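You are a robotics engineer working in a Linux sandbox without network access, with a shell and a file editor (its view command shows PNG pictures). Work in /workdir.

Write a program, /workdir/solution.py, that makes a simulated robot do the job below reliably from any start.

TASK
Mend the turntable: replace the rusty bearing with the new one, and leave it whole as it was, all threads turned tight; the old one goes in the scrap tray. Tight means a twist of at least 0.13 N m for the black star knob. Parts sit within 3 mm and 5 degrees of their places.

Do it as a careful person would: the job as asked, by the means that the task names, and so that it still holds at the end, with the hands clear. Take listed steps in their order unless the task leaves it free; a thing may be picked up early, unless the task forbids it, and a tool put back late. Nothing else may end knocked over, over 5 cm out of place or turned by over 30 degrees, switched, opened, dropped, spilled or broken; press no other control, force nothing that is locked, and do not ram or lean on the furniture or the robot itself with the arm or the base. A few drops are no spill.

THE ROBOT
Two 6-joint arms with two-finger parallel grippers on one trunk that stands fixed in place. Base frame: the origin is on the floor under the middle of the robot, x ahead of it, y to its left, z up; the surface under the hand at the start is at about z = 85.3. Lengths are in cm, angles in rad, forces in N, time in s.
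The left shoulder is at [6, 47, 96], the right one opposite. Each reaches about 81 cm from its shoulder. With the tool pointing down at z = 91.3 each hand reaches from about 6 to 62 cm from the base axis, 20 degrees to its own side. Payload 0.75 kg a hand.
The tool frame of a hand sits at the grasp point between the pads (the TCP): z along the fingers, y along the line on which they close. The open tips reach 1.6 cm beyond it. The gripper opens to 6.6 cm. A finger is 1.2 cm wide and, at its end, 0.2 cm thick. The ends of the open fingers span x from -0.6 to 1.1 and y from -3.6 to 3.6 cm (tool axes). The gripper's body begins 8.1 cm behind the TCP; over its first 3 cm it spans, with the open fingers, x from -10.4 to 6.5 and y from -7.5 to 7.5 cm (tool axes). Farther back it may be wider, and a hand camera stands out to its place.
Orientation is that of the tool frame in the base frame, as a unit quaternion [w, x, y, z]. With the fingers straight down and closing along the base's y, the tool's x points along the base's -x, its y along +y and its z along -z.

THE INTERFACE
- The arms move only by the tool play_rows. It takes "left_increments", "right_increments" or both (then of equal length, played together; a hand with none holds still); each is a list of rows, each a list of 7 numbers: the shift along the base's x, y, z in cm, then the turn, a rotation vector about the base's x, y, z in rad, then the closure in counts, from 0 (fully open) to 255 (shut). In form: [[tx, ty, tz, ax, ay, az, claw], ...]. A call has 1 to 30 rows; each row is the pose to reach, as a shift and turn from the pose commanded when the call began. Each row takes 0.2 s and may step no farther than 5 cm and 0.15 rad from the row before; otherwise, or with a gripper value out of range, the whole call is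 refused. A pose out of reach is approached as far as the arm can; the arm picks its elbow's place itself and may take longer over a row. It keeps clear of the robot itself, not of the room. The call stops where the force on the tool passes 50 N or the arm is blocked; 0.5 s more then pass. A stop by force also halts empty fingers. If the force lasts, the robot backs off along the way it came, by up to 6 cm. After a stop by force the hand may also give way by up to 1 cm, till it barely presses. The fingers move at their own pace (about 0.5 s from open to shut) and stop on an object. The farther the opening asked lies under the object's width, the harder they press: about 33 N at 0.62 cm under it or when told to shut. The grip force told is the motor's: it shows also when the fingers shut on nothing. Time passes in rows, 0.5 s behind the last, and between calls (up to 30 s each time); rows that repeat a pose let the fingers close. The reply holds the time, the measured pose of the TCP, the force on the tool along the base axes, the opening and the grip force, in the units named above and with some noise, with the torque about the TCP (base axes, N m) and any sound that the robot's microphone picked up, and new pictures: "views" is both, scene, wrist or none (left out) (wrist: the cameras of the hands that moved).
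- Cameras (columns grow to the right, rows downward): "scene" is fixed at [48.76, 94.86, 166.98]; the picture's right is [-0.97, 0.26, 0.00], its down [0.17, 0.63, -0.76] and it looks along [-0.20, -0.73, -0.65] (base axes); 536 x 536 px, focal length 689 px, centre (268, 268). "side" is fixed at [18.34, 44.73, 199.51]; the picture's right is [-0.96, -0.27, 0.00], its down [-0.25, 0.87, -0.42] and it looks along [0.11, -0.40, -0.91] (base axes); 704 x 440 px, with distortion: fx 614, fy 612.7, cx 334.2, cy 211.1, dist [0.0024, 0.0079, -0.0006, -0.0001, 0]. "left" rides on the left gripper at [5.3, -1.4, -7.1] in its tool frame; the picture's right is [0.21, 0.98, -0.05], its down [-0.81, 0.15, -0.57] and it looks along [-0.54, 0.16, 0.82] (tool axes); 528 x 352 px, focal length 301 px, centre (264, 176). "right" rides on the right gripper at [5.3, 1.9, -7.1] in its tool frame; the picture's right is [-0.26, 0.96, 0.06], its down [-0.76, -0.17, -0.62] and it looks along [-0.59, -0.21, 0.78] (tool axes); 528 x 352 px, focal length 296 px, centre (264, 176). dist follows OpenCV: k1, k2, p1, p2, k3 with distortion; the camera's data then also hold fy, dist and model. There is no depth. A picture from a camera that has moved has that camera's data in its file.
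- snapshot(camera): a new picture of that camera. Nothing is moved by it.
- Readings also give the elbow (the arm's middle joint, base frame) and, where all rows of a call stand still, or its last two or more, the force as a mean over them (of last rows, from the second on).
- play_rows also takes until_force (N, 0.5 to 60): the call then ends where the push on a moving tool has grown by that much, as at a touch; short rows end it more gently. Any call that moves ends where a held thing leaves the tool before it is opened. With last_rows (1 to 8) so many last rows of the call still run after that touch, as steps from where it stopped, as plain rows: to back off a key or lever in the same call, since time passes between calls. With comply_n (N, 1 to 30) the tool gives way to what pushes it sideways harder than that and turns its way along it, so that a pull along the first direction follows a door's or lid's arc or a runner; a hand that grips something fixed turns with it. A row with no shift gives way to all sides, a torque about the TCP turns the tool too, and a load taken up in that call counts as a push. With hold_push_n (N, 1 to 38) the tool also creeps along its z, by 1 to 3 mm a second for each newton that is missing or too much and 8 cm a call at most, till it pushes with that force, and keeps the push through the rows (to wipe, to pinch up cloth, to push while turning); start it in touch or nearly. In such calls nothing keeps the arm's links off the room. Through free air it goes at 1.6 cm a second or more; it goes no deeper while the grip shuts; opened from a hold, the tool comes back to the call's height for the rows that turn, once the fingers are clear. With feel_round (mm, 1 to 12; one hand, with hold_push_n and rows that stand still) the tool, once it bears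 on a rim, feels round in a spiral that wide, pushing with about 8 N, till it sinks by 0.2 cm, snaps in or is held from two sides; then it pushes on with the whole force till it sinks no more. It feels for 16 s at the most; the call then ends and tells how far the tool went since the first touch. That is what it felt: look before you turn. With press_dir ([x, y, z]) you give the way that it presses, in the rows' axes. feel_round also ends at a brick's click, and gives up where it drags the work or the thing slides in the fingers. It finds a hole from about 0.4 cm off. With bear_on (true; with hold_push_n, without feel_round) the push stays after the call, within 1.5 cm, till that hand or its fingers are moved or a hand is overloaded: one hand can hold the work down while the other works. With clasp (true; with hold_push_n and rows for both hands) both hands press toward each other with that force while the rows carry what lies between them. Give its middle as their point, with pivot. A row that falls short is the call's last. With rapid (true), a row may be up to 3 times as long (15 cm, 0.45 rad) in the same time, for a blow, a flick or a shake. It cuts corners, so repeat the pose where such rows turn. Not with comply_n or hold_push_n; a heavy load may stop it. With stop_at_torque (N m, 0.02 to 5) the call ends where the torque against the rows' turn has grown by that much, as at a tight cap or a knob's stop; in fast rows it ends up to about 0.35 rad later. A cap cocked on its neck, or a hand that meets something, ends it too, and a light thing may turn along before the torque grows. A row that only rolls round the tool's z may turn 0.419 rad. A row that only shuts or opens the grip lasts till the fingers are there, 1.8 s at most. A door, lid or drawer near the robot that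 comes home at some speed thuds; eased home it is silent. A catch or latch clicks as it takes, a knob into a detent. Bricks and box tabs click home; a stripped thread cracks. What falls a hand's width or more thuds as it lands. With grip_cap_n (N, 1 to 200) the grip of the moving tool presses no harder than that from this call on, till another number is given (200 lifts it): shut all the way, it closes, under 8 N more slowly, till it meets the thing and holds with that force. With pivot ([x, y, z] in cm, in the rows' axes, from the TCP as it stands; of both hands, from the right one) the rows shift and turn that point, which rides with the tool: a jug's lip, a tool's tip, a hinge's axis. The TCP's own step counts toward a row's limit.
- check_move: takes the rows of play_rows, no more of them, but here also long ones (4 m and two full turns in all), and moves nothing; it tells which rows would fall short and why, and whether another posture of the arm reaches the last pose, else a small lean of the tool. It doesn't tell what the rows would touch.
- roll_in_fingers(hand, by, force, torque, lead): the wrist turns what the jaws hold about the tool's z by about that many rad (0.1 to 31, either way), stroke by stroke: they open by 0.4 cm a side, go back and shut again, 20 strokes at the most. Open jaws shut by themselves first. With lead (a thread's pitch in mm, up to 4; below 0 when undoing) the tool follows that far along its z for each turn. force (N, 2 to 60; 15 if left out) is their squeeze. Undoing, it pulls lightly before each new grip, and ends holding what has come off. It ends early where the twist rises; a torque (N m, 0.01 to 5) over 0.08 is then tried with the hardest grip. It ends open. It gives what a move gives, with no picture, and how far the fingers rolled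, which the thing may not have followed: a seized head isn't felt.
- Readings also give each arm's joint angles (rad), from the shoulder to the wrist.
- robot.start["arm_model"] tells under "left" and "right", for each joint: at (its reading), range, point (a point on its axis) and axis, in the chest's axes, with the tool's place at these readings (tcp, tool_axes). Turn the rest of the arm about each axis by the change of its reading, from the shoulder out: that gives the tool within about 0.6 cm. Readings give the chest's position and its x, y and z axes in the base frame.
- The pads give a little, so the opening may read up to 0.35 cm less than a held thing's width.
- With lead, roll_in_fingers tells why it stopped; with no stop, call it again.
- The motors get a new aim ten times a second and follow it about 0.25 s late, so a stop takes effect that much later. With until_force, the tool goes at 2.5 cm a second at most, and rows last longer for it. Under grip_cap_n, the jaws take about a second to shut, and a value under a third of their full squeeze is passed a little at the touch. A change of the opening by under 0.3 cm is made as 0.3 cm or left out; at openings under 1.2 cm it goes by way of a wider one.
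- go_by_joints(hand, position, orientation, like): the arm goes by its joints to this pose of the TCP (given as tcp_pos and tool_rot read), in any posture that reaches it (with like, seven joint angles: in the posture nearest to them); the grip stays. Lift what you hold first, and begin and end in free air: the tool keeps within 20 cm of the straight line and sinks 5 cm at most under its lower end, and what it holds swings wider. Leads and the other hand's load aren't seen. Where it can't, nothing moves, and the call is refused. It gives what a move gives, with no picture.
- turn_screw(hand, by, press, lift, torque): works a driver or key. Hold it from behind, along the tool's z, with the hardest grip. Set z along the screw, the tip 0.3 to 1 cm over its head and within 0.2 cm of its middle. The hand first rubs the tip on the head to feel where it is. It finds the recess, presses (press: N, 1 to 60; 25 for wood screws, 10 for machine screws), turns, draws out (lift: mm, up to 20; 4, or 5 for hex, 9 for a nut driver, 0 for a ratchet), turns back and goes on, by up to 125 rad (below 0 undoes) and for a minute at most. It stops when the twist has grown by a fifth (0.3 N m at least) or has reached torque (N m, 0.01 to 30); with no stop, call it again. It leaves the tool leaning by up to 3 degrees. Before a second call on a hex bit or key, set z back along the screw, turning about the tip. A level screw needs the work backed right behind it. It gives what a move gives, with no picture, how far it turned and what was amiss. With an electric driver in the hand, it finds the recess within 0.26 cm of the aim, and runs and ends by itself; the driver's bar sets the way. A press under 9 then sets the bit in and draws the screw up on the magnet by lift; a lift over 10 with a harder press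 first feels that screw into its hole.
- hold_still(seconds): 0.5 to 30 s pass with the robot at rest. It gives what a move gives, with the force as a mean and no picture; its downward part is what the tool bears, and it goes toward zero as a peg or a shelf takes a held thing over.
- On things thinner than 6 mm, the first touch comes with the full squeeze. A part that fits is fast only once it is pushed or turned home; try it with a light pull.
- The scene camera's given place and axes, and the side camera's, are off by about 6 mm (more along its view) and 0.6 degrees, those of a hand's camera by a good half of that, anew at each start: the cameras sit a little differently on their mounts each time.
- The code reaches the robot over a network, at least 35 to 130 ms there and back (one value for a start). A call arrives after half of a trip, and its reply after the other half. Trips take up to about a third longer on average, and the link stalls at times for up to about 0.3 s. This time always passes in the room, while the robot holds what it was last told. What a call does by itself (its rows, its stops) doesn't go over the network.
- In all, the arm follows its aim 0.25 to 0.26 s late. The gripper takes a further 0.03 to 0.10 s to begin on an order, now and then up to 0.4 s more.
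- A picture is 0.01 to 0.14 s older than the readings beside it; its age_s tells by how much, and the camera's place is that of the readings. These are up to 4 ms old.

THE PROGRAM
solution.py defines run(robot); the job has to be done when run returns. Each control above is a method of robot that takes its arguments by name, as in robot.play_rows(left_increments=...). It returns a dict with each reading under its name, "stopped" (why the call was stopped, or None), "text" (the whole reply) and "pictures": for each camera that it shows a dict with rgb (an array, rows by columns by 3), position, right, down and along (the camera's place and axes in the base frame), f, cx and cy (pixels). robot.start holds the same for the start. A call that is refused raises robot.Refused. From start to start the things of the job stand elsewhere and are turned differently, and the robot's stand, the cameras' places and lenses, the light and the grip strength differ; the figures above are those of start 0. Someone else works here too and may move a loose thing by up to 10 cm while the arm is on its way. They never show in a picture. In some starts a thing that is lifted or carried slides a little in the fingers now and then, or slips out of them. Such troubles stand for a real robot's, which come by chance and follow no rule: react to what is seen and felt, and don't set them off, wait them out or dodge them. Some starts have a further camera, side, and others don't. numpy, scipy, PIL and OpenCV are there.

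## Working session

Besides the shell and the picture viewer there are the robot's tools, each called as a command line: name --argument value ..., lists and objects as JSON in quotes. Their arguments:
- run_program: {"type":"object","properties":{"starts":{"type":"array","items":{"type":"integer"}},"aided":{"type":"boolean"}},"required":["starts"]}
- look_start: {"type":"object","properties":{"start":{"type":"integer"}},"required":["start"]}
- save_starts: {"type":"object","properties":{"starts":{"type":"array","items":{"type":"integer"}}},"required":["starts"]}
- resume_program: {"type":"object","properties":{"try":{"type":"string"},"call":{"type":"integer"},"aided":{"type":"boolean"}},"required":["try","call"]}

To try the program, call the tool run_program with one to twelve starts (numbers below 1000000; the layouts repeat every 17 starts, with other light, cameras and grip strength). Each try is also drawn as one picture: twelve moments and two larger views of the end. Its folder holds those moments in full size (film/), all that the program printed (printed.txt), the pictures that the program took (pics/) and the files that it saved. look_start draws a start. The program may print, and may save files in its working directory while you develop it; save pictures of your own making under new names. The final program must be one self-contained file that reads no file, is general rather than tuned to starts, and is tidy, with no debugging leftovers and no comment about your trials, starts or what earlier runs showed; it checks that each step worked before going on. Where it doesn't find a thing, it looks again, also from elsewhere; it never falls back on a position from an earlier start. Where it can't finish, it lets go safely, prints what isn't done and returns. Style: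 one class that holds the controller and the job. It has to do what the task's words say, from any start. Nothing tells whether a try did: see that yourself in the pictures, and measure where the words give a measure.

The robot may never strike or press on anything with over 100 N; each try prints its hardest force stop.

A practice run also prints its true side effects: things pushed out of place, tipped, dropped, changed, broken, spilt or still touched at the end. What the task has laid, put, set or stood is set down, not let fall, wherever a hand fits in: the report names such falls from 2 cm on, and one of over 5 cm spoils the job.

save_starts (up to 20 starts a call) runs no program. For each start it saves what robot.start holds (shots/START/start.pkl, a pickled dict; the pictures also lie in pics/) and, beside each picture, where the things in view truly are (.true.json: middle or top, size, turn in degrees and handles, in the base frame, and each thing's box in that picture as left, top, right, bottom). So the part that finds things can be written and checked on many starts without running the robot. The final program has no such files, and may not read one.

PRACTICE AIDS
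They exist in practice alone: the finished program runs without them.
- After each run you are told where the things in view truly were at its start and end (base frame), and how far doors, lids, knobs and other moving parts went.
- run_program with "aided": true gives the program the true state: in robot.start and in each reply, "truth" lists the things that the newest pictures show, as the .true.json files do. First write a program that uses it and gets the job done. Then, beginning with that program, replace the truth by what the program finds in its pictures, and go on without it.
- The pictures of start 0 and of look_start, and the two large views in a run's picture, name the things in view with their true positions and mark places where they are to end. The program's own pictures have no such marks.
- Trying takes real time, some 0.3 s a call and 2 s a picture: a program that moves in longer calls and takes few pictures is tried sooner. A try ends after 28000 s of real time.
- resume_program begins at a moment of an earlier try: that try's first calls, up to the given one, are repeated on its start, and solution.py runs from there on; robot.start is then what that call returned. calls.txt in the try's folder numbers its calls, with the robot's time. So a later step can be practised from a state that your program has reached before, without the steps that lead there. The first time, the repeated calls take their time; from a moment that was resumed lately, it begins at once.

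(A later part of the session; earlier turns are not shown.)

View /workdir/v/m0.png

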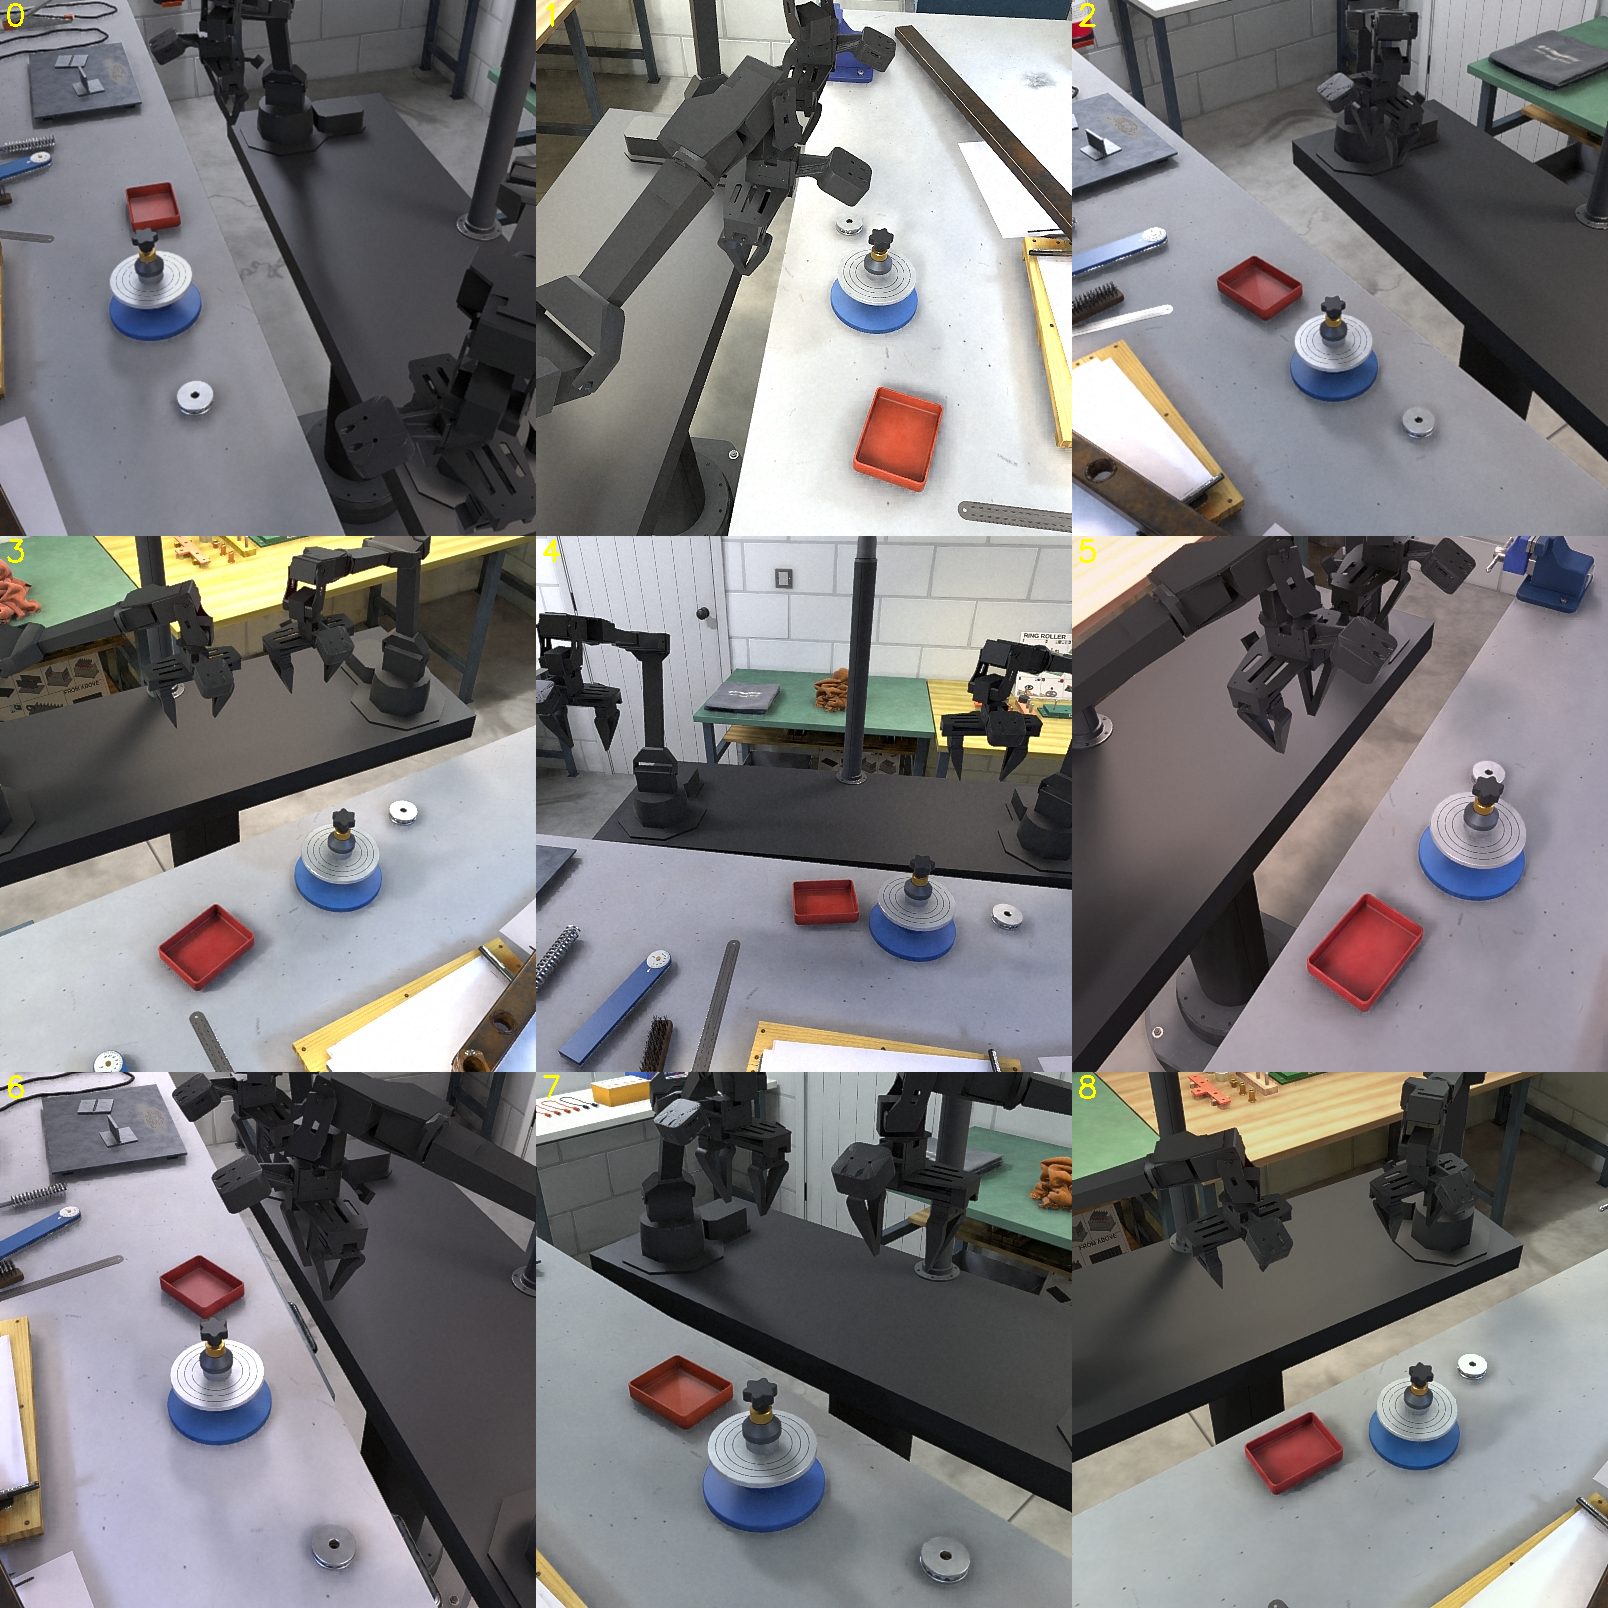

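View /workdir/v/m1.png

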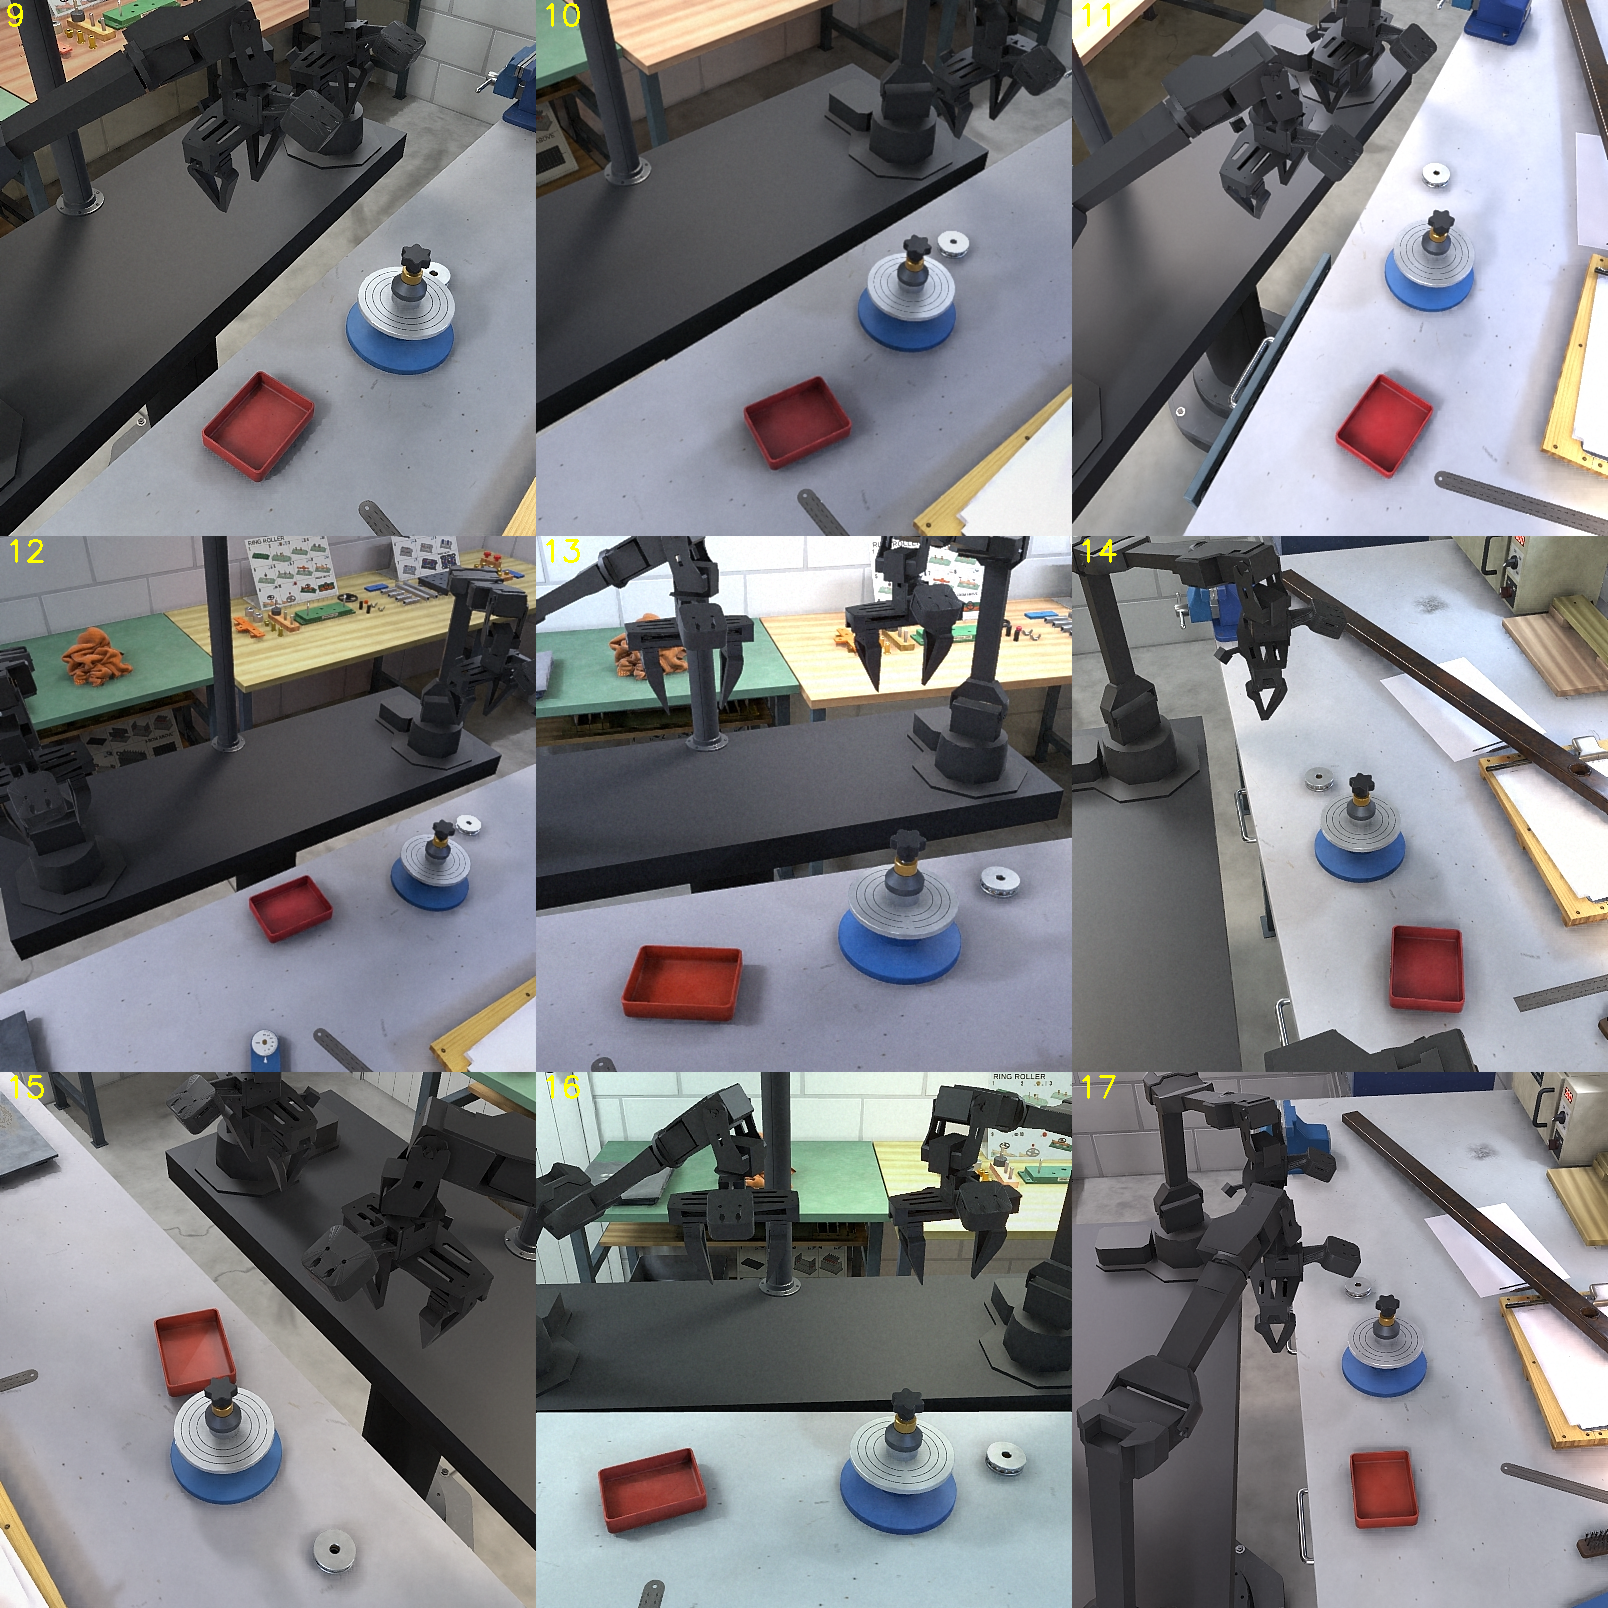

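```bash
cd /workdir; cat > zoom.py <<'E'
import pickle,numpy as np,cv2,json
from PIL import Image
ims=[]
for s in [4,7,13,16,9,6]:
    d=pickle.load(open(f'shots/{s}/start.pkl','rb'))
    T={t['name']:t for t in json.load(open(f'shots/{s}/pics/000_scene.true.json'))['things']}
    b=T['turntable base']['box']; cx=(b[0]+b[2])//2; cy=(b[1]+b[3])//2-10
    im=d['pictures']['scene']['rgb'][cy-85:cy+85,cx-85:cx+85]
    ims.append(cv2.resize(im,(510,510),interpolation=cv2.INTER_CUBIC))
Image.fromarray(np.vstack([np.hstack(ims[i:i+3]) for i in (0,3)])).save('v/z.png')
E
python3 zoom.py
```

```text
(no output)
```

View /workdir/v/z.png

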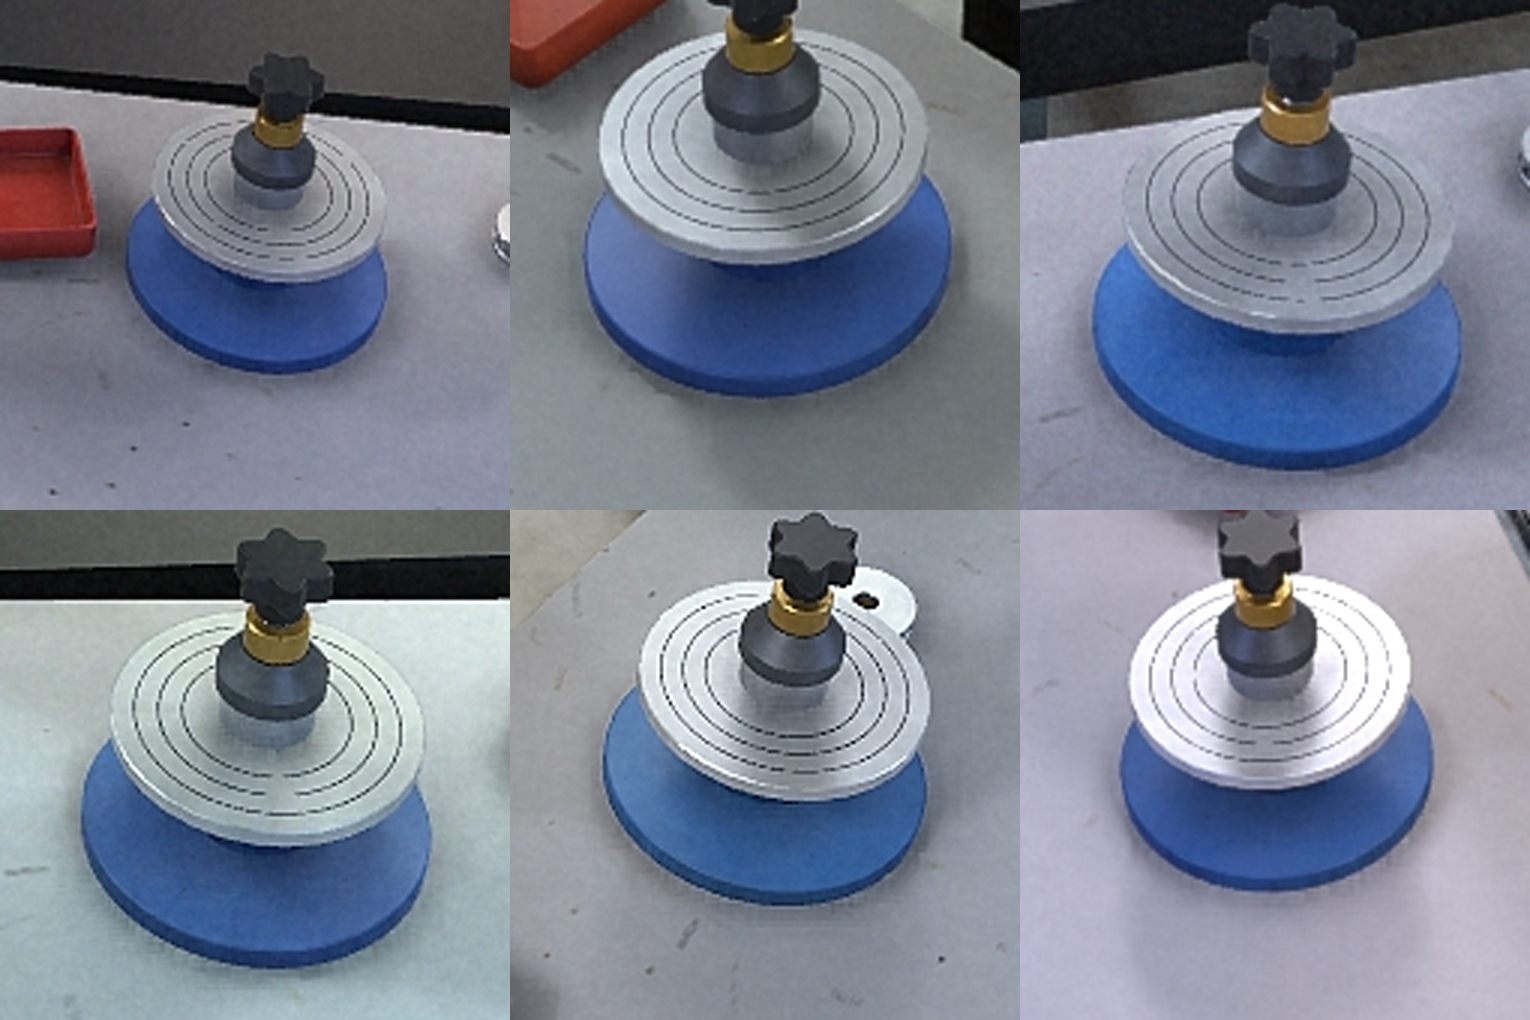

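```bash
cd /workdir; cat > cams.py <<'E'
import pickle,numpy as np,json
from scipy.spatial.transform import Rotation as R
np.set_printoptions(precision=2,suppress=True,linewidth=200)
for s in range(20):
    d=pickle.load(open(f'shots/{s}/start.pkl','rb'))
    o=[]
    for h in ['left','right']:
        q=d[h+'_tool_rot'];M=R.from_quat(q[1:]+q[:1]).as_matrix();p=d['pictures'][h]
        o+=[M.T@(p['position']-d[h+'_tcp_pos']),M.T@p['along'],M.T@p['right'],p['f'],p['rgb'].shape[:2],'dist' in p]
    print(s,*o, d['pictures']['side']['position'],d['pictures']['side']['f'])
E
python3 cams.py
cat > solution.py <<'E'
import numpy as np, pickle, os, sys
from scipy.spatial.transform import Rotation as Rot
np.set_printoptions(precision=2,suppress=True,linewidth=200)
LOG=[]
SH={'left':np.array([6,47,96.]),'right':np.array([6,-47,96.])}
def rot(q): return Rot.from_quat(list(q[1:])+[q[0]]).as_matrix()
def frame(az,lean,roll=0):
    D=np.diag([-1.,1,-1])
    return Rot.from_euler('z',az).as_matrix()@Rot.from_euler('y',-lean).as_matrix()@D@Rot.from_euler('z',roll).as_matrix()
class C:
    def __init__(s,r):
        s.r=r;s.last=r.start
        s.cmd={h:(np.array(r.start[h+'_tcp_pos']),rot(r.start[h+'_tool_rot'])) for h in SH}
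        s.claw={h:0 for h in SH}
    def go(s,h,p,R,step=2.5,views='none',tag='',**k):
        p0,R0=s.cmd[h];d=np.array(p)-p0;w=Rot.from_matrix(R@R0.T).as_rotvec()
        n=int(max(1,np.ceil(np.linalg.norm(d)/step),np.ceil(np.linalg.norm(w)/.1)))
        rows=[list(d*i/n)+list(w*i/n)+[s.claw[h]] for i in range(1,n+1)]
        rows+=[rows[-1]]*2
        o=s.r.play_rows(**{h+'_increments':rows},views=views,**k)
        s.cmd[h]=(np.array(p,float),R);s.last=o
        LOG.append((tag,h,s.cmd[h],o))
        print(tag,h,'cmd',np.array(p),'err',np.array(o[h+'_tcp_pos'])-p,'rot',np.degrees(Rot.from_matrix(rot(o[h+'_tool_rot'])@R.T).as_rotvec()),'F',o[h+'_wrist_force'],o[h+'_moment'],o['stopped'],o['clock'])
        return o
def run(robot):
    print(os.getcwd(),[a for a in dir(robot) if a[0]!='_'])
    c=C(robot)
    T={t['name']:t for t in (robot.start['truth']['things'] if isinstance(robot.start['truth'],dict) else robot.start['truth'])}
    k=np.array(T['black star knob']['centre']);d=k-SH['left'];az=np.arctan2(d[1],d[0])
    u=np.array([np.cos(az),np.sin(az),0])
    z0=T['turntable base']['foot_top_z'][0]
    dr=k-SH['right'];azr=np.arctan2(dr[1],dr[0]);ur=np.array([np.cos(azr),np.sin(azr),0])
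    c.go('right',k-ur*16+[0,0,2],frame(azr,.7),views='wrist',tag='r1')
    c.go('right',k-ur*13+[0,0,-4],frame(azr,.8),views='wrist',tag='r2')
    c.go('right',k-ur*16+[0,0,2],frame(azr,.7),views='wrist',tag='r3')
    c.go('left',k-u*14+[0,0,10],frame(az,0.0),views='wrist',tag='a',step=3)
    c.go('left',k-u*8+[0,0,6],frame(az,0.0),views='wrist',tag='b')
    o=c.go('left',k+[0,0,5],frame(az,0.3),views='both',tag='c')
    print(o['text']); print(o.keys(), o['pictures'].keys())
    o=robot.snapshot(camera='right');LOG.append(('snap','right',None,o));print(o['text']);print(o.keys())
    p=k+[0,0,6]
    v=np.cross([0,0,1],u)
    for ax in (u,v,np.array([0,0,1.])):
        for i in [0,1,2,3,4,5,4,3,2,1,0,-1,-2,-3,0]:
            c.go('left',p+ax*i*.15,frame(az,.3),tag='s%d'%i)
    pickle.dump(LOG,open('log.pkl','wb'))
E
```

```text
0 [ 5.27 -1.45 -6.99] [-0.54  0.16  0.82] [ 0.21  0.98 -0.05] 300.6 (352, 528) False [ 5.21  1.91 -7.22] [-0.59 -0.21  0.78] [-0.26  0.96  0.06] 295.9 (352, 528) False [ 18.34  44.73 199.51] 614.0
1 [ 4.64 -1.79 -7.02] [-0.57  0.08  0.82] [0.19 0.98 0.03] 284.7 (352, 528) False [ 4.39  1.55 -7.03] [-0.64 -0.14  0.76] [-0.26  0.96 -0.05] 299.5 (352, 528) False [ 49.17  12.38 186.16] 601.9
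2 [ 4.74 -1.16 -6.82] [-0.61  0.22  0.76] [ 0.27  0.96 -0.05] 284.9 (352, 528) False [ 4.87  1.81 -7.35] [-0.5  -0.18  0.85] [-0.31  0.95  0.02] 283.7 (352, 528) False [ 16.08  59.19 196.44] 614.0
3 [ 4.93 -1.83 -6.86] [-0.63  0.13  0.77] [0.3  0.95 0.08] 305.4 (352, 528) False [ 5.02  1.17 -7.4 ] [-0.53 -0.14  0.84] [-0.19  0.98  0.04] 286.0 (352, 528) False [ 25.76  -6.45 187.99] 607.9
4 [ 5.05 -1.7  -7.17] [-0.54  0.08  0.84] [0.28 0.95 0.1 ] 285.9 (352, 528) False [ 5.13  1.37 -7.4 ] [-0.53 -0.21  0.82] [-0.28  0.96  0.06] 289.3 (352, 528) False [ -4.89 -13.78 189.83] 614.0
5 [ 5.12 -1.07 -6.72] [-0.63  0.12  0.76] [0.25 0.97 0.06] 312.4 (352, 528) False [ 5.34  1.09 -7.42] [-0.53 -0.18  0.83] [-0.22  0.97  0.07] 300.2 (352, 528) False [ 34.02  20.17 180.95] 601.9
6 [ 4.66 -1.83 -6.72] [-0.52  0.18  0.83] [0.35 0.94 0.02] 302.7 (352, 528) False [ 4.63  1.58 -7.48] [-0.61 -0.19  0.77] [-0.33  0.94 -0.03] 342.7 (352, 528) False [ 62.67  18.56 220.35] 614.0
7 [ 4.54 -1.33 -6.85] [-0.52  0.19  0.83] [ 0.22  0.97 -0.08] 347.4 (352, 528) False [ 5.12  1.99 -7.24] [-0.58 -0.13  0.81] [-0.3   0.95 -0.06] 348.8 (352, 528) False [ 59.12   9.55 181.75] 614.0
8 [ 4.64 -0.91 -6.72] [-0.54  0.13  0.83] [0.28 0.96 0.03] 336.6 (352, 528) False [ 5.08  1.28 -7.26] [-0.6  -0.17  0.78] [-0.22  0.97  0.05] 278.6 (352, 528) False [ 20.39 -20.06 175.94] 541.0
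9 [ 4.75 -1.78 -7.01] [-0.6   0.12  0.79] [0.23 0.97 0.03] 333.7 (352, 528) False [ 4.45  0.74 -6.93] [-0.56 -0.1   0.83] [-0.17  0.98 -0.  ] 319.0 (352, 528) False [ 34.13 -10.58 184.29] 601.9
10 [ 4.95 -1.72 -7.24] [-0.53  0.12  0.84] [0.24 0.97 0.02] 321.1 (352, 528) False [ 4.87  0.98 -7.34] [-0.55 -0.12  0.83] [-0.29  0.96 -0.05] 309.4 (352, 528) False [ 22.08 -28.4  193.39] 590.0
11 [ 5.16 -0.78 -7.  ] [-0.58  0.18  0.8 ] [0.33 0.94 0.03] 280.9 (352, 528) False [ 5.28  1.11 -7.37] [-0.53 -0.15  0.84] [-0.24  0.97  0.02] 348.6 (352, 528) False [ 31.47   0.29 190.39] 601.9
12 [ 5.24 -1.14 -7.12] [-0.54  0.17  0.82] [ 0.19  0.98 -0.08] 318.2 (352, 528) False [ 4.69  1.95 -7.14] [-0.51 -0.16  0.84] [-0.2   0.98  0.07] 305.7 (352, 528) False [  7.97 -17.85 191.65] 595.9
13 [ 5.3  -1.89 -6.94] [-0.61  0.2   0.76] [ 0.3   0.95 -0.01] 319.2 (352, 528) False [ 5.19  1.1  -7.42] [-0.53 -0.19  0.83] [-0.33  0.94  0.01] 294.9 (352, 528) False [ 40.4   -2.24 189.81] 595.0
14 [ 5.59 -0.9  -7.11] [-0.61  0.22  0.76] [0.37 0.93 0.02] 310.8 (352, 528) False [ 5.27  1.59 -7.36] [-0.64 -0.12  0.76] [-0.29  0.95 -0.09] 325.9 (352, 528) False [ 60.04 -38.26 224.81] 601.9
15 [ 5.28 -1.84 -6.98] [-0.56  0.16  0.81] [0.32 0.95 0.03] 277.0 (352, 528) False [ 4.8  1.7 -7.4] [-0.58 -0.13  0.81] [-0.22  0.97 -0.01] 288.8 (352, 528) False [ 54.13  19.6  216.48] 614.0
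16 [ 4.84 -0.72 -6.7 ] [-0.63  0.12  0.76] [0.3  0.95 0.1 ] 278.7 (352, 528) False [ 4.5   1.32 -7.07] [-0.6  -0.1   0.79] [-0.18  0.98 -0.01] 284.4 (352, 528) False [ 29.66 -12.99 189.35] 584.5
17 [ 5.09 -1.53 -7.  ] [-0.64  0.12  0.76] [0.2  0.98 0.01] 276.0 (352, 528) False [ 5.25  1.98 -7.35] [-0.53 -0.21  0.83] [-0.25  0.97  0.08] 317.0 (352, 528) False [ 53.61  23.84 184.62] 607.9
18 [ 4.66 -1.1  -6.7 ] [-0.61  0.15  0.78] [ 0.23  0.97 -0.  ] 336.0 (352, 528) False [ 4.62  1.91 -7.2 ] [-0.52 -0.16  0.84] [-0.31  0.95 -0.02] 331.1 (352, 528) False [  6.16   3.   182.19] 614.0
19 [ 5.28 -1.52 -6.71] [-0.59  0.12  0.8 ] [0.24 0.97 0.03] 350.4 (352, 528) False [ 5.55  1.4  -7.49] [-0.52 -0.17  0.84] [-0.23  0.97  0.06] 333.6 (352, 528) False [ 49.34   1.16 183.7 ] 614.0
```

run_program --starts '[1]' --aided true

```text
start 1: the program ran to its end; ended at 65 s after 52 calls; force stops 0; side effects: none; picture: runs/002_start1/film.png
truly, at the start (base frame, cm): turntable base middle [42.5, 11.1, 91.3], turned -86.0 degrees; new bearing middle [36.3, 27.8, 85.8], turned 36.0 degrees; aluminium turntable disc middle [42.5, 11.1, 91.9], turned -86.0 degrees; centring cone middle [42.5, 11.1, 94.1], turned -86.0 degrees; brass collar middle [42.5, 11.1, 95.8], turned -86.0 degrees; black star knob middle [42.5, 11.1, 98.1], turned -163.0 degrees; scrap top [48.3, -13.5, 85.4], turned -100.0 degrees; scrap tray middle [48.3, -13.5, 86.3], turned -100.0 degrees; second bench drawer middle [44.3, -13.4, 71.1], slid to 0.0 (shut 0.0, open 36.0); pen cap middle [68.7, 22.4, 89.5], turned 90.0 degrees
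truly, at the end (base frame, cm): turntable base middle [42.5, 11.1, 91.3], turned -86.0 degrees; new bearing middle [36.3, 27.8, 85.8], turned 36.0 degrees; aluminium turntable disc middle [42.5, 11.1, 91.9], turned -86.0 degrees; centring cone middle [42.5, 11.1, 94.1], turned -86.0 degrees; brass collar middle [42.5, 11.1, 95.8], turned -86.0 degrees; black star knob middle [42.5, 11.1, 98.1], turned -163.0 degrees; rusty bearing middle [42.5, 11.1, 88.6], turned -86.0 degrees; scrap top [48.3, -13.5, 85.4], turned -100.0 degrees; scrap tray middle [48.3, -13.5, 86.3], turned -100.0 degrees; pen cap middle [68.7, 22.4, 89.5], turned 90.0 degrees; fineliner pen middle [73.9, 23.2, 89.3], turned 90.0 degrees; pine drawing board middle [81.1, 8.8, 86.7], turned -86.0 degrees; aluminium clipboard middle [81.6, 8.8, 89.2], turned -86.0 degrees; part-used welding rod middle [73.7, 33.7, 85.2], turned -163.0 degrees; stapled sketch pad middle [82.3, 8.0, 88.7], turned -86.0 degrees; steel rule middle [71.7, -20.5, 85.1], turned -177.0 degrees
truly, parts that move: second bench drawer slides from 0 (shut) to 360 (open) mm: 0 at the start, 0 to 0 on the way, 0 at the end; first bench drawer slides from 0 (shut) to 360 (open) mm: 0 at the start, 0 to 0 on the way, 0 at the end; blue leg of the angle gauge turns from 0 (shut) to 180 (open) degrees: 0 at the start, 0 to 0 on the way, 0 at the end
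 42.9
s-1 left cmd [ 42.39  10.99 104.1 ] err [-0.01  0.21 -0.45] rot [ 0.02  1.01 -0.26] F [-2.7, 3.2, -0.9] [0.05, 0.08, 0.0] None 44.1
s-2 left cmd [ 42.29  10.89 104.1 ] err [-0.02  0.21 -0.45] rot [ 0.03  1.02 -0.21] F [-2.5, 3.4, -3.1] [-0.11, -0.01, -0.02] None 45.2
s-3 left cmd [ 42.18  10.78 104.1 ] err [-0.04  0.2  -0.45] rot [ 0.03  1.02 -0.21] F [-0.4, 0.7, 0.4] [0.07, 0.18, 0.01] None 46.4
s0 left cmd [ 42.5  11.1 104.1] err [-0.22  0.   -0.46] rot [ 0.02  1.01 -0.26] F [-0.4, -0.8, -0.4] [0.08, -0.01, 0.03] None 47.6
s0 left cmd [ 42.5  11.1 104.1] err [-0.22  0.   -0.46] rot [ 0.02  1.01 -0.26] F [0.0, -0.6, -0.6] [0.08, -0.01, 0.0] None 48.7
s1 left cmd [ 42.5   11.1  104.25] err [-0.19  0.05 -0.61] rot [ 0.13  0.96 -0.24] F [-3.5, 2.5, -3.2] [-0.09, -0.15, -0.01] None 49.9
s2 left cmd [ 42.5  11.1 104.4] err [-0.21  0.05 -0.5 ] rot [ 0.13  0.96 -0.24] F [-4.7, 3.8, -3.9] [-0.11, -0.12, -0.02] None 51.0
s3 left cmd [ 42.5   11.1  104.55] err [-0.2   0.05 -0.41] rot [ 0.13  0.96 -0.24] F [-4.5, 5.0, -5.3] [-0.1, -0.14, 0.0] None 52.2
s4 left cmd [ 42.5  11.1 104.7] err [-0.21  0.06 -0.46] rot [ 0.13  0.96 -0.24] F [-5.5, 4.8, -4.4] [-0.08, -0.13, -0.02] None 53.4
s5 left cmd [ 42.5   11.1  104.85] err [-0.17  0.1  -0.57] rot [ 0.13  0.96 -0.24] F [-2.6, 2.1, -2.3] [-0.09, -0.13, 0.05] None 54.5
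s4 left cmd [ 42.5  11.1 104.7] err [-0.17  0.1  -0.42] rot [ 0.13  0.96 -0.24] F [-3.6, 3.6, -2.8] [0.03, -0.02, 0.01] None 55.7
s3 left cmd [ 42.5   11.1  104.55] err [-0.12  0.05 -0.28] rot [-0.06  0.8  -0.24] F [1.6, -1.5, 1.6] [0.1, 0.09, 0.01] None 56.9
s2 left cmd [ 42.5  11.1 104.4] err [-0.06  0.   -0.14] rot [-0.11  0.69 -0.24] F [3.5, -2.6, 3.4] [0.12, 0.13, 0.0] None 58.0
s1 left cmd [ 42.5   11.1  104.25] err [-0.06  0.    0.01] rot [-0.11  0.69 -0.24] F [3.1, -1.7, 2.9] [0.14, 0.13, 0.0] None 59.2
s0 left cmd [ 42.5  11.1 104.1] err [-0.06  0.02 -0.16] rot [-0.11  0.69 -0.24] F [2.2, -3.6, 2.9] [0.15, 0.12, -0.01] None 60.3
s-1 left cmd [ 42.5   11.1  103.95] err [-0.05  0.06 -0.16] rot [-0.06  0.8  -0.24] F [2.7, -3.0, 2.8] [0.14, 0.05, -0.01] None 61.5
s-2 left cmd [ 42.5  11.1 103.8] err [-0.07  0.07 -0.18] rot [-0.06  0.8  -0.24] F [3.7, -2.8, 2.4] [0.14, 0.13, 0.02] None 62.7
s-3 left cmd [ 42.5   11.1  103.65] err [-0.05  0.05 -0.12] rot [-0.06  0.8  -0.24] F [3.2, -4.0, 4.2] [0.19, 0.07, 0.0] None 63.8
s0 left cmd [ 42.5  11.1 104.1] err [-0.14  0.17 -0.61] rot [ 0.28  1.04 -0.19] F [-2.1, 3.1, -3.0] [-0.11, -0.2, 0.03] None 65.0
```

```bash
cd /workdir; ls runs/002_start1 runs/002_start1/pics; head -5 runs/002_start1/calls.txt | cut -c1-300; head -62 runs/002_start1/printed.txt | cut -c1-420
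```

```text
runs/002_start1:
calls.txt
film
film.png
log.pkl
pics
printed.txt
solution.py

runs/002_start1/pics:
000_left.json
000_left.png
000_right.json
000_right.png
000_scene.json
000_scene.png
000_side.json
000_side.png
001_right.json
001_right.png
002_right.json
002_right.png
004_right.json
004_right.png
005_left.json
005_left.png
006_left.json
006_left.png
008_left.json
008_left.png
008_scene.json
008_scene.png
009_right.json
009_right.png
1 3.6 s play_rows
2 5.2 s play_rows
3 6.7 s play_rows
4 9.3 s play_rows
5 10.9 s play_rows
/workdir/runs/002_start1 ['Refused', 'start']
r1 right cmd [ 33.99  -2.45 100.1 ] err [ 0.03 -0.17 -0.86] rot [-0.99  1.44  0.57] F [5.4, 8.0, -0.5] [-0.22, 0.11, 0.02] None 3.6
r2 right cmd [35.58  0.09 94.1 ] err [ 0.03 -0.29  0.31] rot [0.02 0.6  1.05] F [-0.3, -2.1, 3.0] [-0.24, 0.06, 0.03] None 5.2
r3 right cmd [ 33.99  -2.45 100.1 ] err [-0.17 -0.47 -1.15] rot [-1.15  1.52  0.51] F [1.1, 2.4, -4.6] [0.13, -0.15, 0.03] None 6.7
a left cmd [ 32.52  20.92 108.1 ] err [ 0.02 -0.04 -0.02] rot [-0.14  0.55  0.11] F [4.5, -3.9, 3.3] [0.17, 0.09, 0.0] None 9.3
b left cmd [ 36.8   16.71 104.1 ] err [-0.32  0.45 -0.1 ] rot [0.05 0.72 0.11] F [-5.3, 6.2, -2.1] [0.14, 0.08, 0.01] None 10.9
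c left cmd [ 42.5  11.1 103.1] err [-0.28  0.4  -0.11] rot [ 0.02  1.01 -0.26] F [-3.2, 4.7, -0.9] [0.09, 0.18, -0.02] None 12.6
clock: 12.6
left_tcp_pos: [42.22, 11.5, 102.99]
left_tool_rot: [0.13, 0.376, 0.915, -0.06]
left_wrist_force: [-3.2, 4.7, -0.9]
left_mean force: [-5.72, 4.97, -2.11]
left_moment: [0.09, 0.18, -0.02]
left_width: 6.6
left_grasp_force: 0.0
left_joint angles: [0.77, 0.319, 0.0, 1.267, 0.016, 1.267, -0.014]
left_elbow: [16.81, 36.49, 122.61]
right_tcp_pos: [33.8, -2.91, 98.98]
right_tool_rot: [0.283, -0.458, 0.826, 0.165]
right_wrist_force: [1.1, 1.6, -4.3]
right_mean force: [0.39, 1.51, -4.51]
right_moment: [0.17, -0.21, 0.01]
right_width: 6.6
right_grasp_force: 0.1
right_joint angles: [1.0, 0.185, 0.0, 1.716, 0.042, 0.574, -0.042]
right_elbow: [12.1, -37.38, 124.4]
left joints allow a turn about the tool's z of: [2.967, -2.967]
chest position: [0.0, -0.01, 95.98]
chest axes: [[1.0, 0.0, 0.0], [0.0, 1.0, 0.0], [0.0, 0.0, 1.0]]
dict_keys(['stopped', 'text', 'clock', 'left_tcp_pos', 'left_tool_rot', 'left_wrist_force', 'left_mean force', 'left_moment', 'left_width', 'left_grasp_force', 'left_joint angles', 'left_elbow', 'right_tcp_pos', 'right_tool_rot', 'right_wrist_force', 'right_mean force', 'right_moment', 'right_width', 'right_grasp_force', 'right_joint angles', 'right_elbow', "left joints allow a turn about the tool's z of", 'chest pos
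taken
dict_keys(['stopped', 'text', 'taken', 'truth', 'pictures'])
s0 left cmd [ 42.5  11.1 104.1] err [-0.19  0.25 -0.19] rot [-0.17  0.84 -0.26] F [-7.7, 7.1, -2.9] [-0.15, -0.09, 0.01] None 13.9
s1 left cmd [ 42.61  10.99 104.1 ] err [-0.2   0.23 -0.11] rot [-0.21  0.73 -0.25] F [-6.5, 6.9, -3.3] [-0.14, -0.08, -0.02] None 15.1
s2 left cmd [ 42.71  10.89 104.1 ] err [-0.19  0.22 -0.16] rot [-0.21  0.73 -0.25] F [-6.0, 7.3, -3.7] [-0.14, -0.07, -0.02] None 16.2
s3 left cmd [ 42.82  10.78 104.1 ] err [-0.15  0.17 -0.24] rot [-0.17  0.84 -0.26] F [-6.7, 6.8, -4.5] [-0.16, -0.1, 0.0] None 17.4
s4 left cmd [ 42.93  10.68 104.1 ] err [-0.17  0.18 -0.21] rot [-0.17  0.84 -0.26] F [-6.9, 7.8, -4.7] [-0.17, -0.11, -0.05] None 18.5
s5 left cmd [ 43.03  10.57 104.1 ] err [-0.18  0.2  -0.21] rot [-0.21  0.73 -0.25] F [-7.4, 7.3, -3.8] [-0.12, -0.1, 0.01] None 19.7
s4 left cmd [ 42.93  10.68 104.1 ] err [-0.08  0.09 -0.21] rot [-0.21  0.73 -0.25] F [-0.2, 0.4, 2.3] [0.06, 0.09, -0.04] None 20.9
s3 left cmd [ 42.82  10.78 104.1 ] err [ 0.03 -0.01 -0.22] rot [-0.21  0.73 -0.25] F [4.2, -3.0, 3.6] [0.08, 0.15, 0.03] None 22.0
s2 left cmd [ 42.71  10.89 104.1 ] err [ 0.07 -0.05 -0.54] rot [ 0.02  1.01 -0.26] F [5.4, -4.9, 3.0] [0.14, 0.17, 0.01] None 23.2
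s1 left cmd [ 42.61  10.99 104.1 ] err [ 0.09 -0.07 -0.89] rot [ 0.26  1.29 -0.22] F [7.7, -7.2, 3.2] [0.07, 0.2, 0.01] None 24.3
s0 left cmd [ 42.5  11.1 104.1] err [ 0.07 -0.04 -1.22] rot [ 0.5   1.58 -0.18] F [9.5, -8.5, 2.0] [0.1, 0.15, -0.02] None 25.5
s-1 left cmd [ 42.39  11.21 104.1 ] err [ 0.06 -0.04 -1.21] rot [ 0.5   1.58 -0.18] F [8.0, -8.9, 2.9] [0.12, 0.18, 0.03] None 26.7
s-2 left cmd [ 42.29  11.31 104.1 ] err [ 0.05 -0.08 -1.15] rot [ 0.5   1.58 -0.18] F [9.6, -7.9, 2.3] [0.07, 0.19, -0.02] None 27.8
s-3 left cmd [ 42.18  11.42 104.1 ] err [ 0.03 -0.01 -1.08] rot [ 0.5   1.58 -0.18] F [9.4, -9.5, 2.9] [0.09, 0.17, 0.01] None 29.0
s0 left cmd [ 42.5  11.1 104.1] err [-0.13  0.15 -0.56] rot [ 0.02  1.01 -0.26] F [-5.4, 4.8, -2.8] [-0.11, -0.09, 0.03] None 30.1
s0 left cmd [ 42.5  11.1 104.1] err [-0.13  0.15 -0.56] rot [ 0.02  1.01 -0.26] F [-4.2, 5.0, -3.9] [-0.15, -0.08, -0.05] None 31.3
s1 left cmd [ 42.61  11.21 104.1 ] err [-0.24  0.04 -0.54] rot [ 0.02  1.01 -0.26] F [-4.5, 4.8, -3.7] [-0.13, -0.14, 0.01] None 32.5
s2 left cmd [ 42.71  11.31 104.1 ] err [-0.16  0.09 -0.47] rot [ 0.13  0.96 -0.24] F [-2.6, 3.2, -2.9] [-0.02, -0.06, 0.02] None 33.6
s3 left cmd [ 42.82  11.42 104.1 ] err [-0.14  0.11 -0.46] rot [ 0.13  0.96 -0.24] F [-4.3, 3.9, -2.6] [-0.02, -0.12, 0.0] None 34.8
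s4 left cmd [ 42.92  11.53 104.1 ] err [-0.12  0.12 -0.46] rot [ 0.09  0.86 -0.24] F [-1.8, 1.9, -0.1] [0.09, 0.03, 0.03] None 36.0
s5 left cmd [ 43.03  11.63 104.1 ] err [-0.12  0.14 -0.46] rot [ 0.09  0.86 -0.24] F [-2.5, 2.2, -0.4] [0.06, 0.05, 0.0] None 37.1
s4 left cmd [ 42.92  11.53 104.1 ] err [-0.01  0.24 -0.46] rot [ 0.09  0.86 -0.24] F [-0.3, 1.3, -0.9] [0.09, 0.06, -0.01] None 38.3
s3 left cmd [ 42.82  11.42 104.1 ] err [ 0.05  0.28 -0.45] rot [ 0.09  0.86 -0.24] F [2.6, -1.6, 0.7] [0.13, 0.14, -0.01] None 39.4
s2 left cmd [ 42.71  11.31 104.1 ] err [-0.04  0.21 -0.46] rot [ 0.02  1.01 -0.26] F [0.1, -0.1, 0.5] [0.03, 0.14, 0.01] None 40.6
s1 left cmd [ 42.61  11.21 104.1 ] err [-0.01  0.24 -0.46] rot [ 0.02  1.01 -0.26] F [-0.5, 1.7, -1.0] [-0.05, 0.0, 0.02] None 41.8
s0 left cmd [ 42.5  11.1 104.1] err [-0.01  0.24 -0.46] rot [ 0.02  1.01 -0.26] F [-2.4, 2.4, -0.9] [0.04, 0.13, -0.02] None 42.9
s-1 left cmd [ 42.39  10.99 104.1 ] err [-0.01  0.21 -0.45] rot [ 0.02  1.01 -0.26] F [-2.7, 3.2, -0.9] [0.05, 0.08, 0.0] None 44.1
s-2 left cmd [ 42.29  10.89 104.1 ] err [-0.02  0.21 -0.45] rot [ 0.03  1.02 -0.21] F [-2.5, 3.4, -3.1] [-0.11, -0.01, -0.02] None 45.2
s-3 left cmd [ 42.18  10.78 104.1 ] err [-0.04  0.2  -0.45] rot [ 0.03  1.02 -0.21] F [-0.4, 0.7, 0.4] [0.07, 0.18, 0.01] None 46.4
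s0 left cmd [ 42.5  11.1 104.1] err [-0.22  0.   -0.46] rot [ 0.02  1.01 -0.26] F [-0.4, -0.8, -0.4] [0.08, -0.01, 0.03] None 47.6
```

```bash
cd /workdir; cat > grid.py <<'E'
import sys,cv2,numpy as np
# usage: grid.py out cols scale files...
out,cols,k=sys.argv[1],int(sys.argv[2]),float(sys.argv[3])
ims=[cv2.imread(f) for f in sys.argv[4:]]
ims=[cv2.resize(i,None,fx=k,fy=k,interpolation=cv2.INTER_CUBIC if k>1 else cv2.INTER_AREA) for i in ims]
H=max(i.shape[0] for i in ims);W=max(i.shape[1] for i in ims)
rows=-(-len(ims)//cols);c=np.zeros((rows*H,cols*W,3),np.uint8)
for n,(i,f) in enumerate(zip(ims,sys.argv[4:])):
    cv2.putText(i,f.split('/')[-1][:-4],(3,14),0,.5,(0,255,255),1)
    c[n//cols*H:n//cols*H+i.shape[0],n%cols*W:n%cols*W+i.shape[1]]=i
cv2.imwrite(out,c)
E
P=runs/002_start1/pics; python3 grid.py v/a.png 2 1.6 $P/002_right.png $P/009_right.png $P/006_left.png $P/008_left.png
```

```text
(no output)
```

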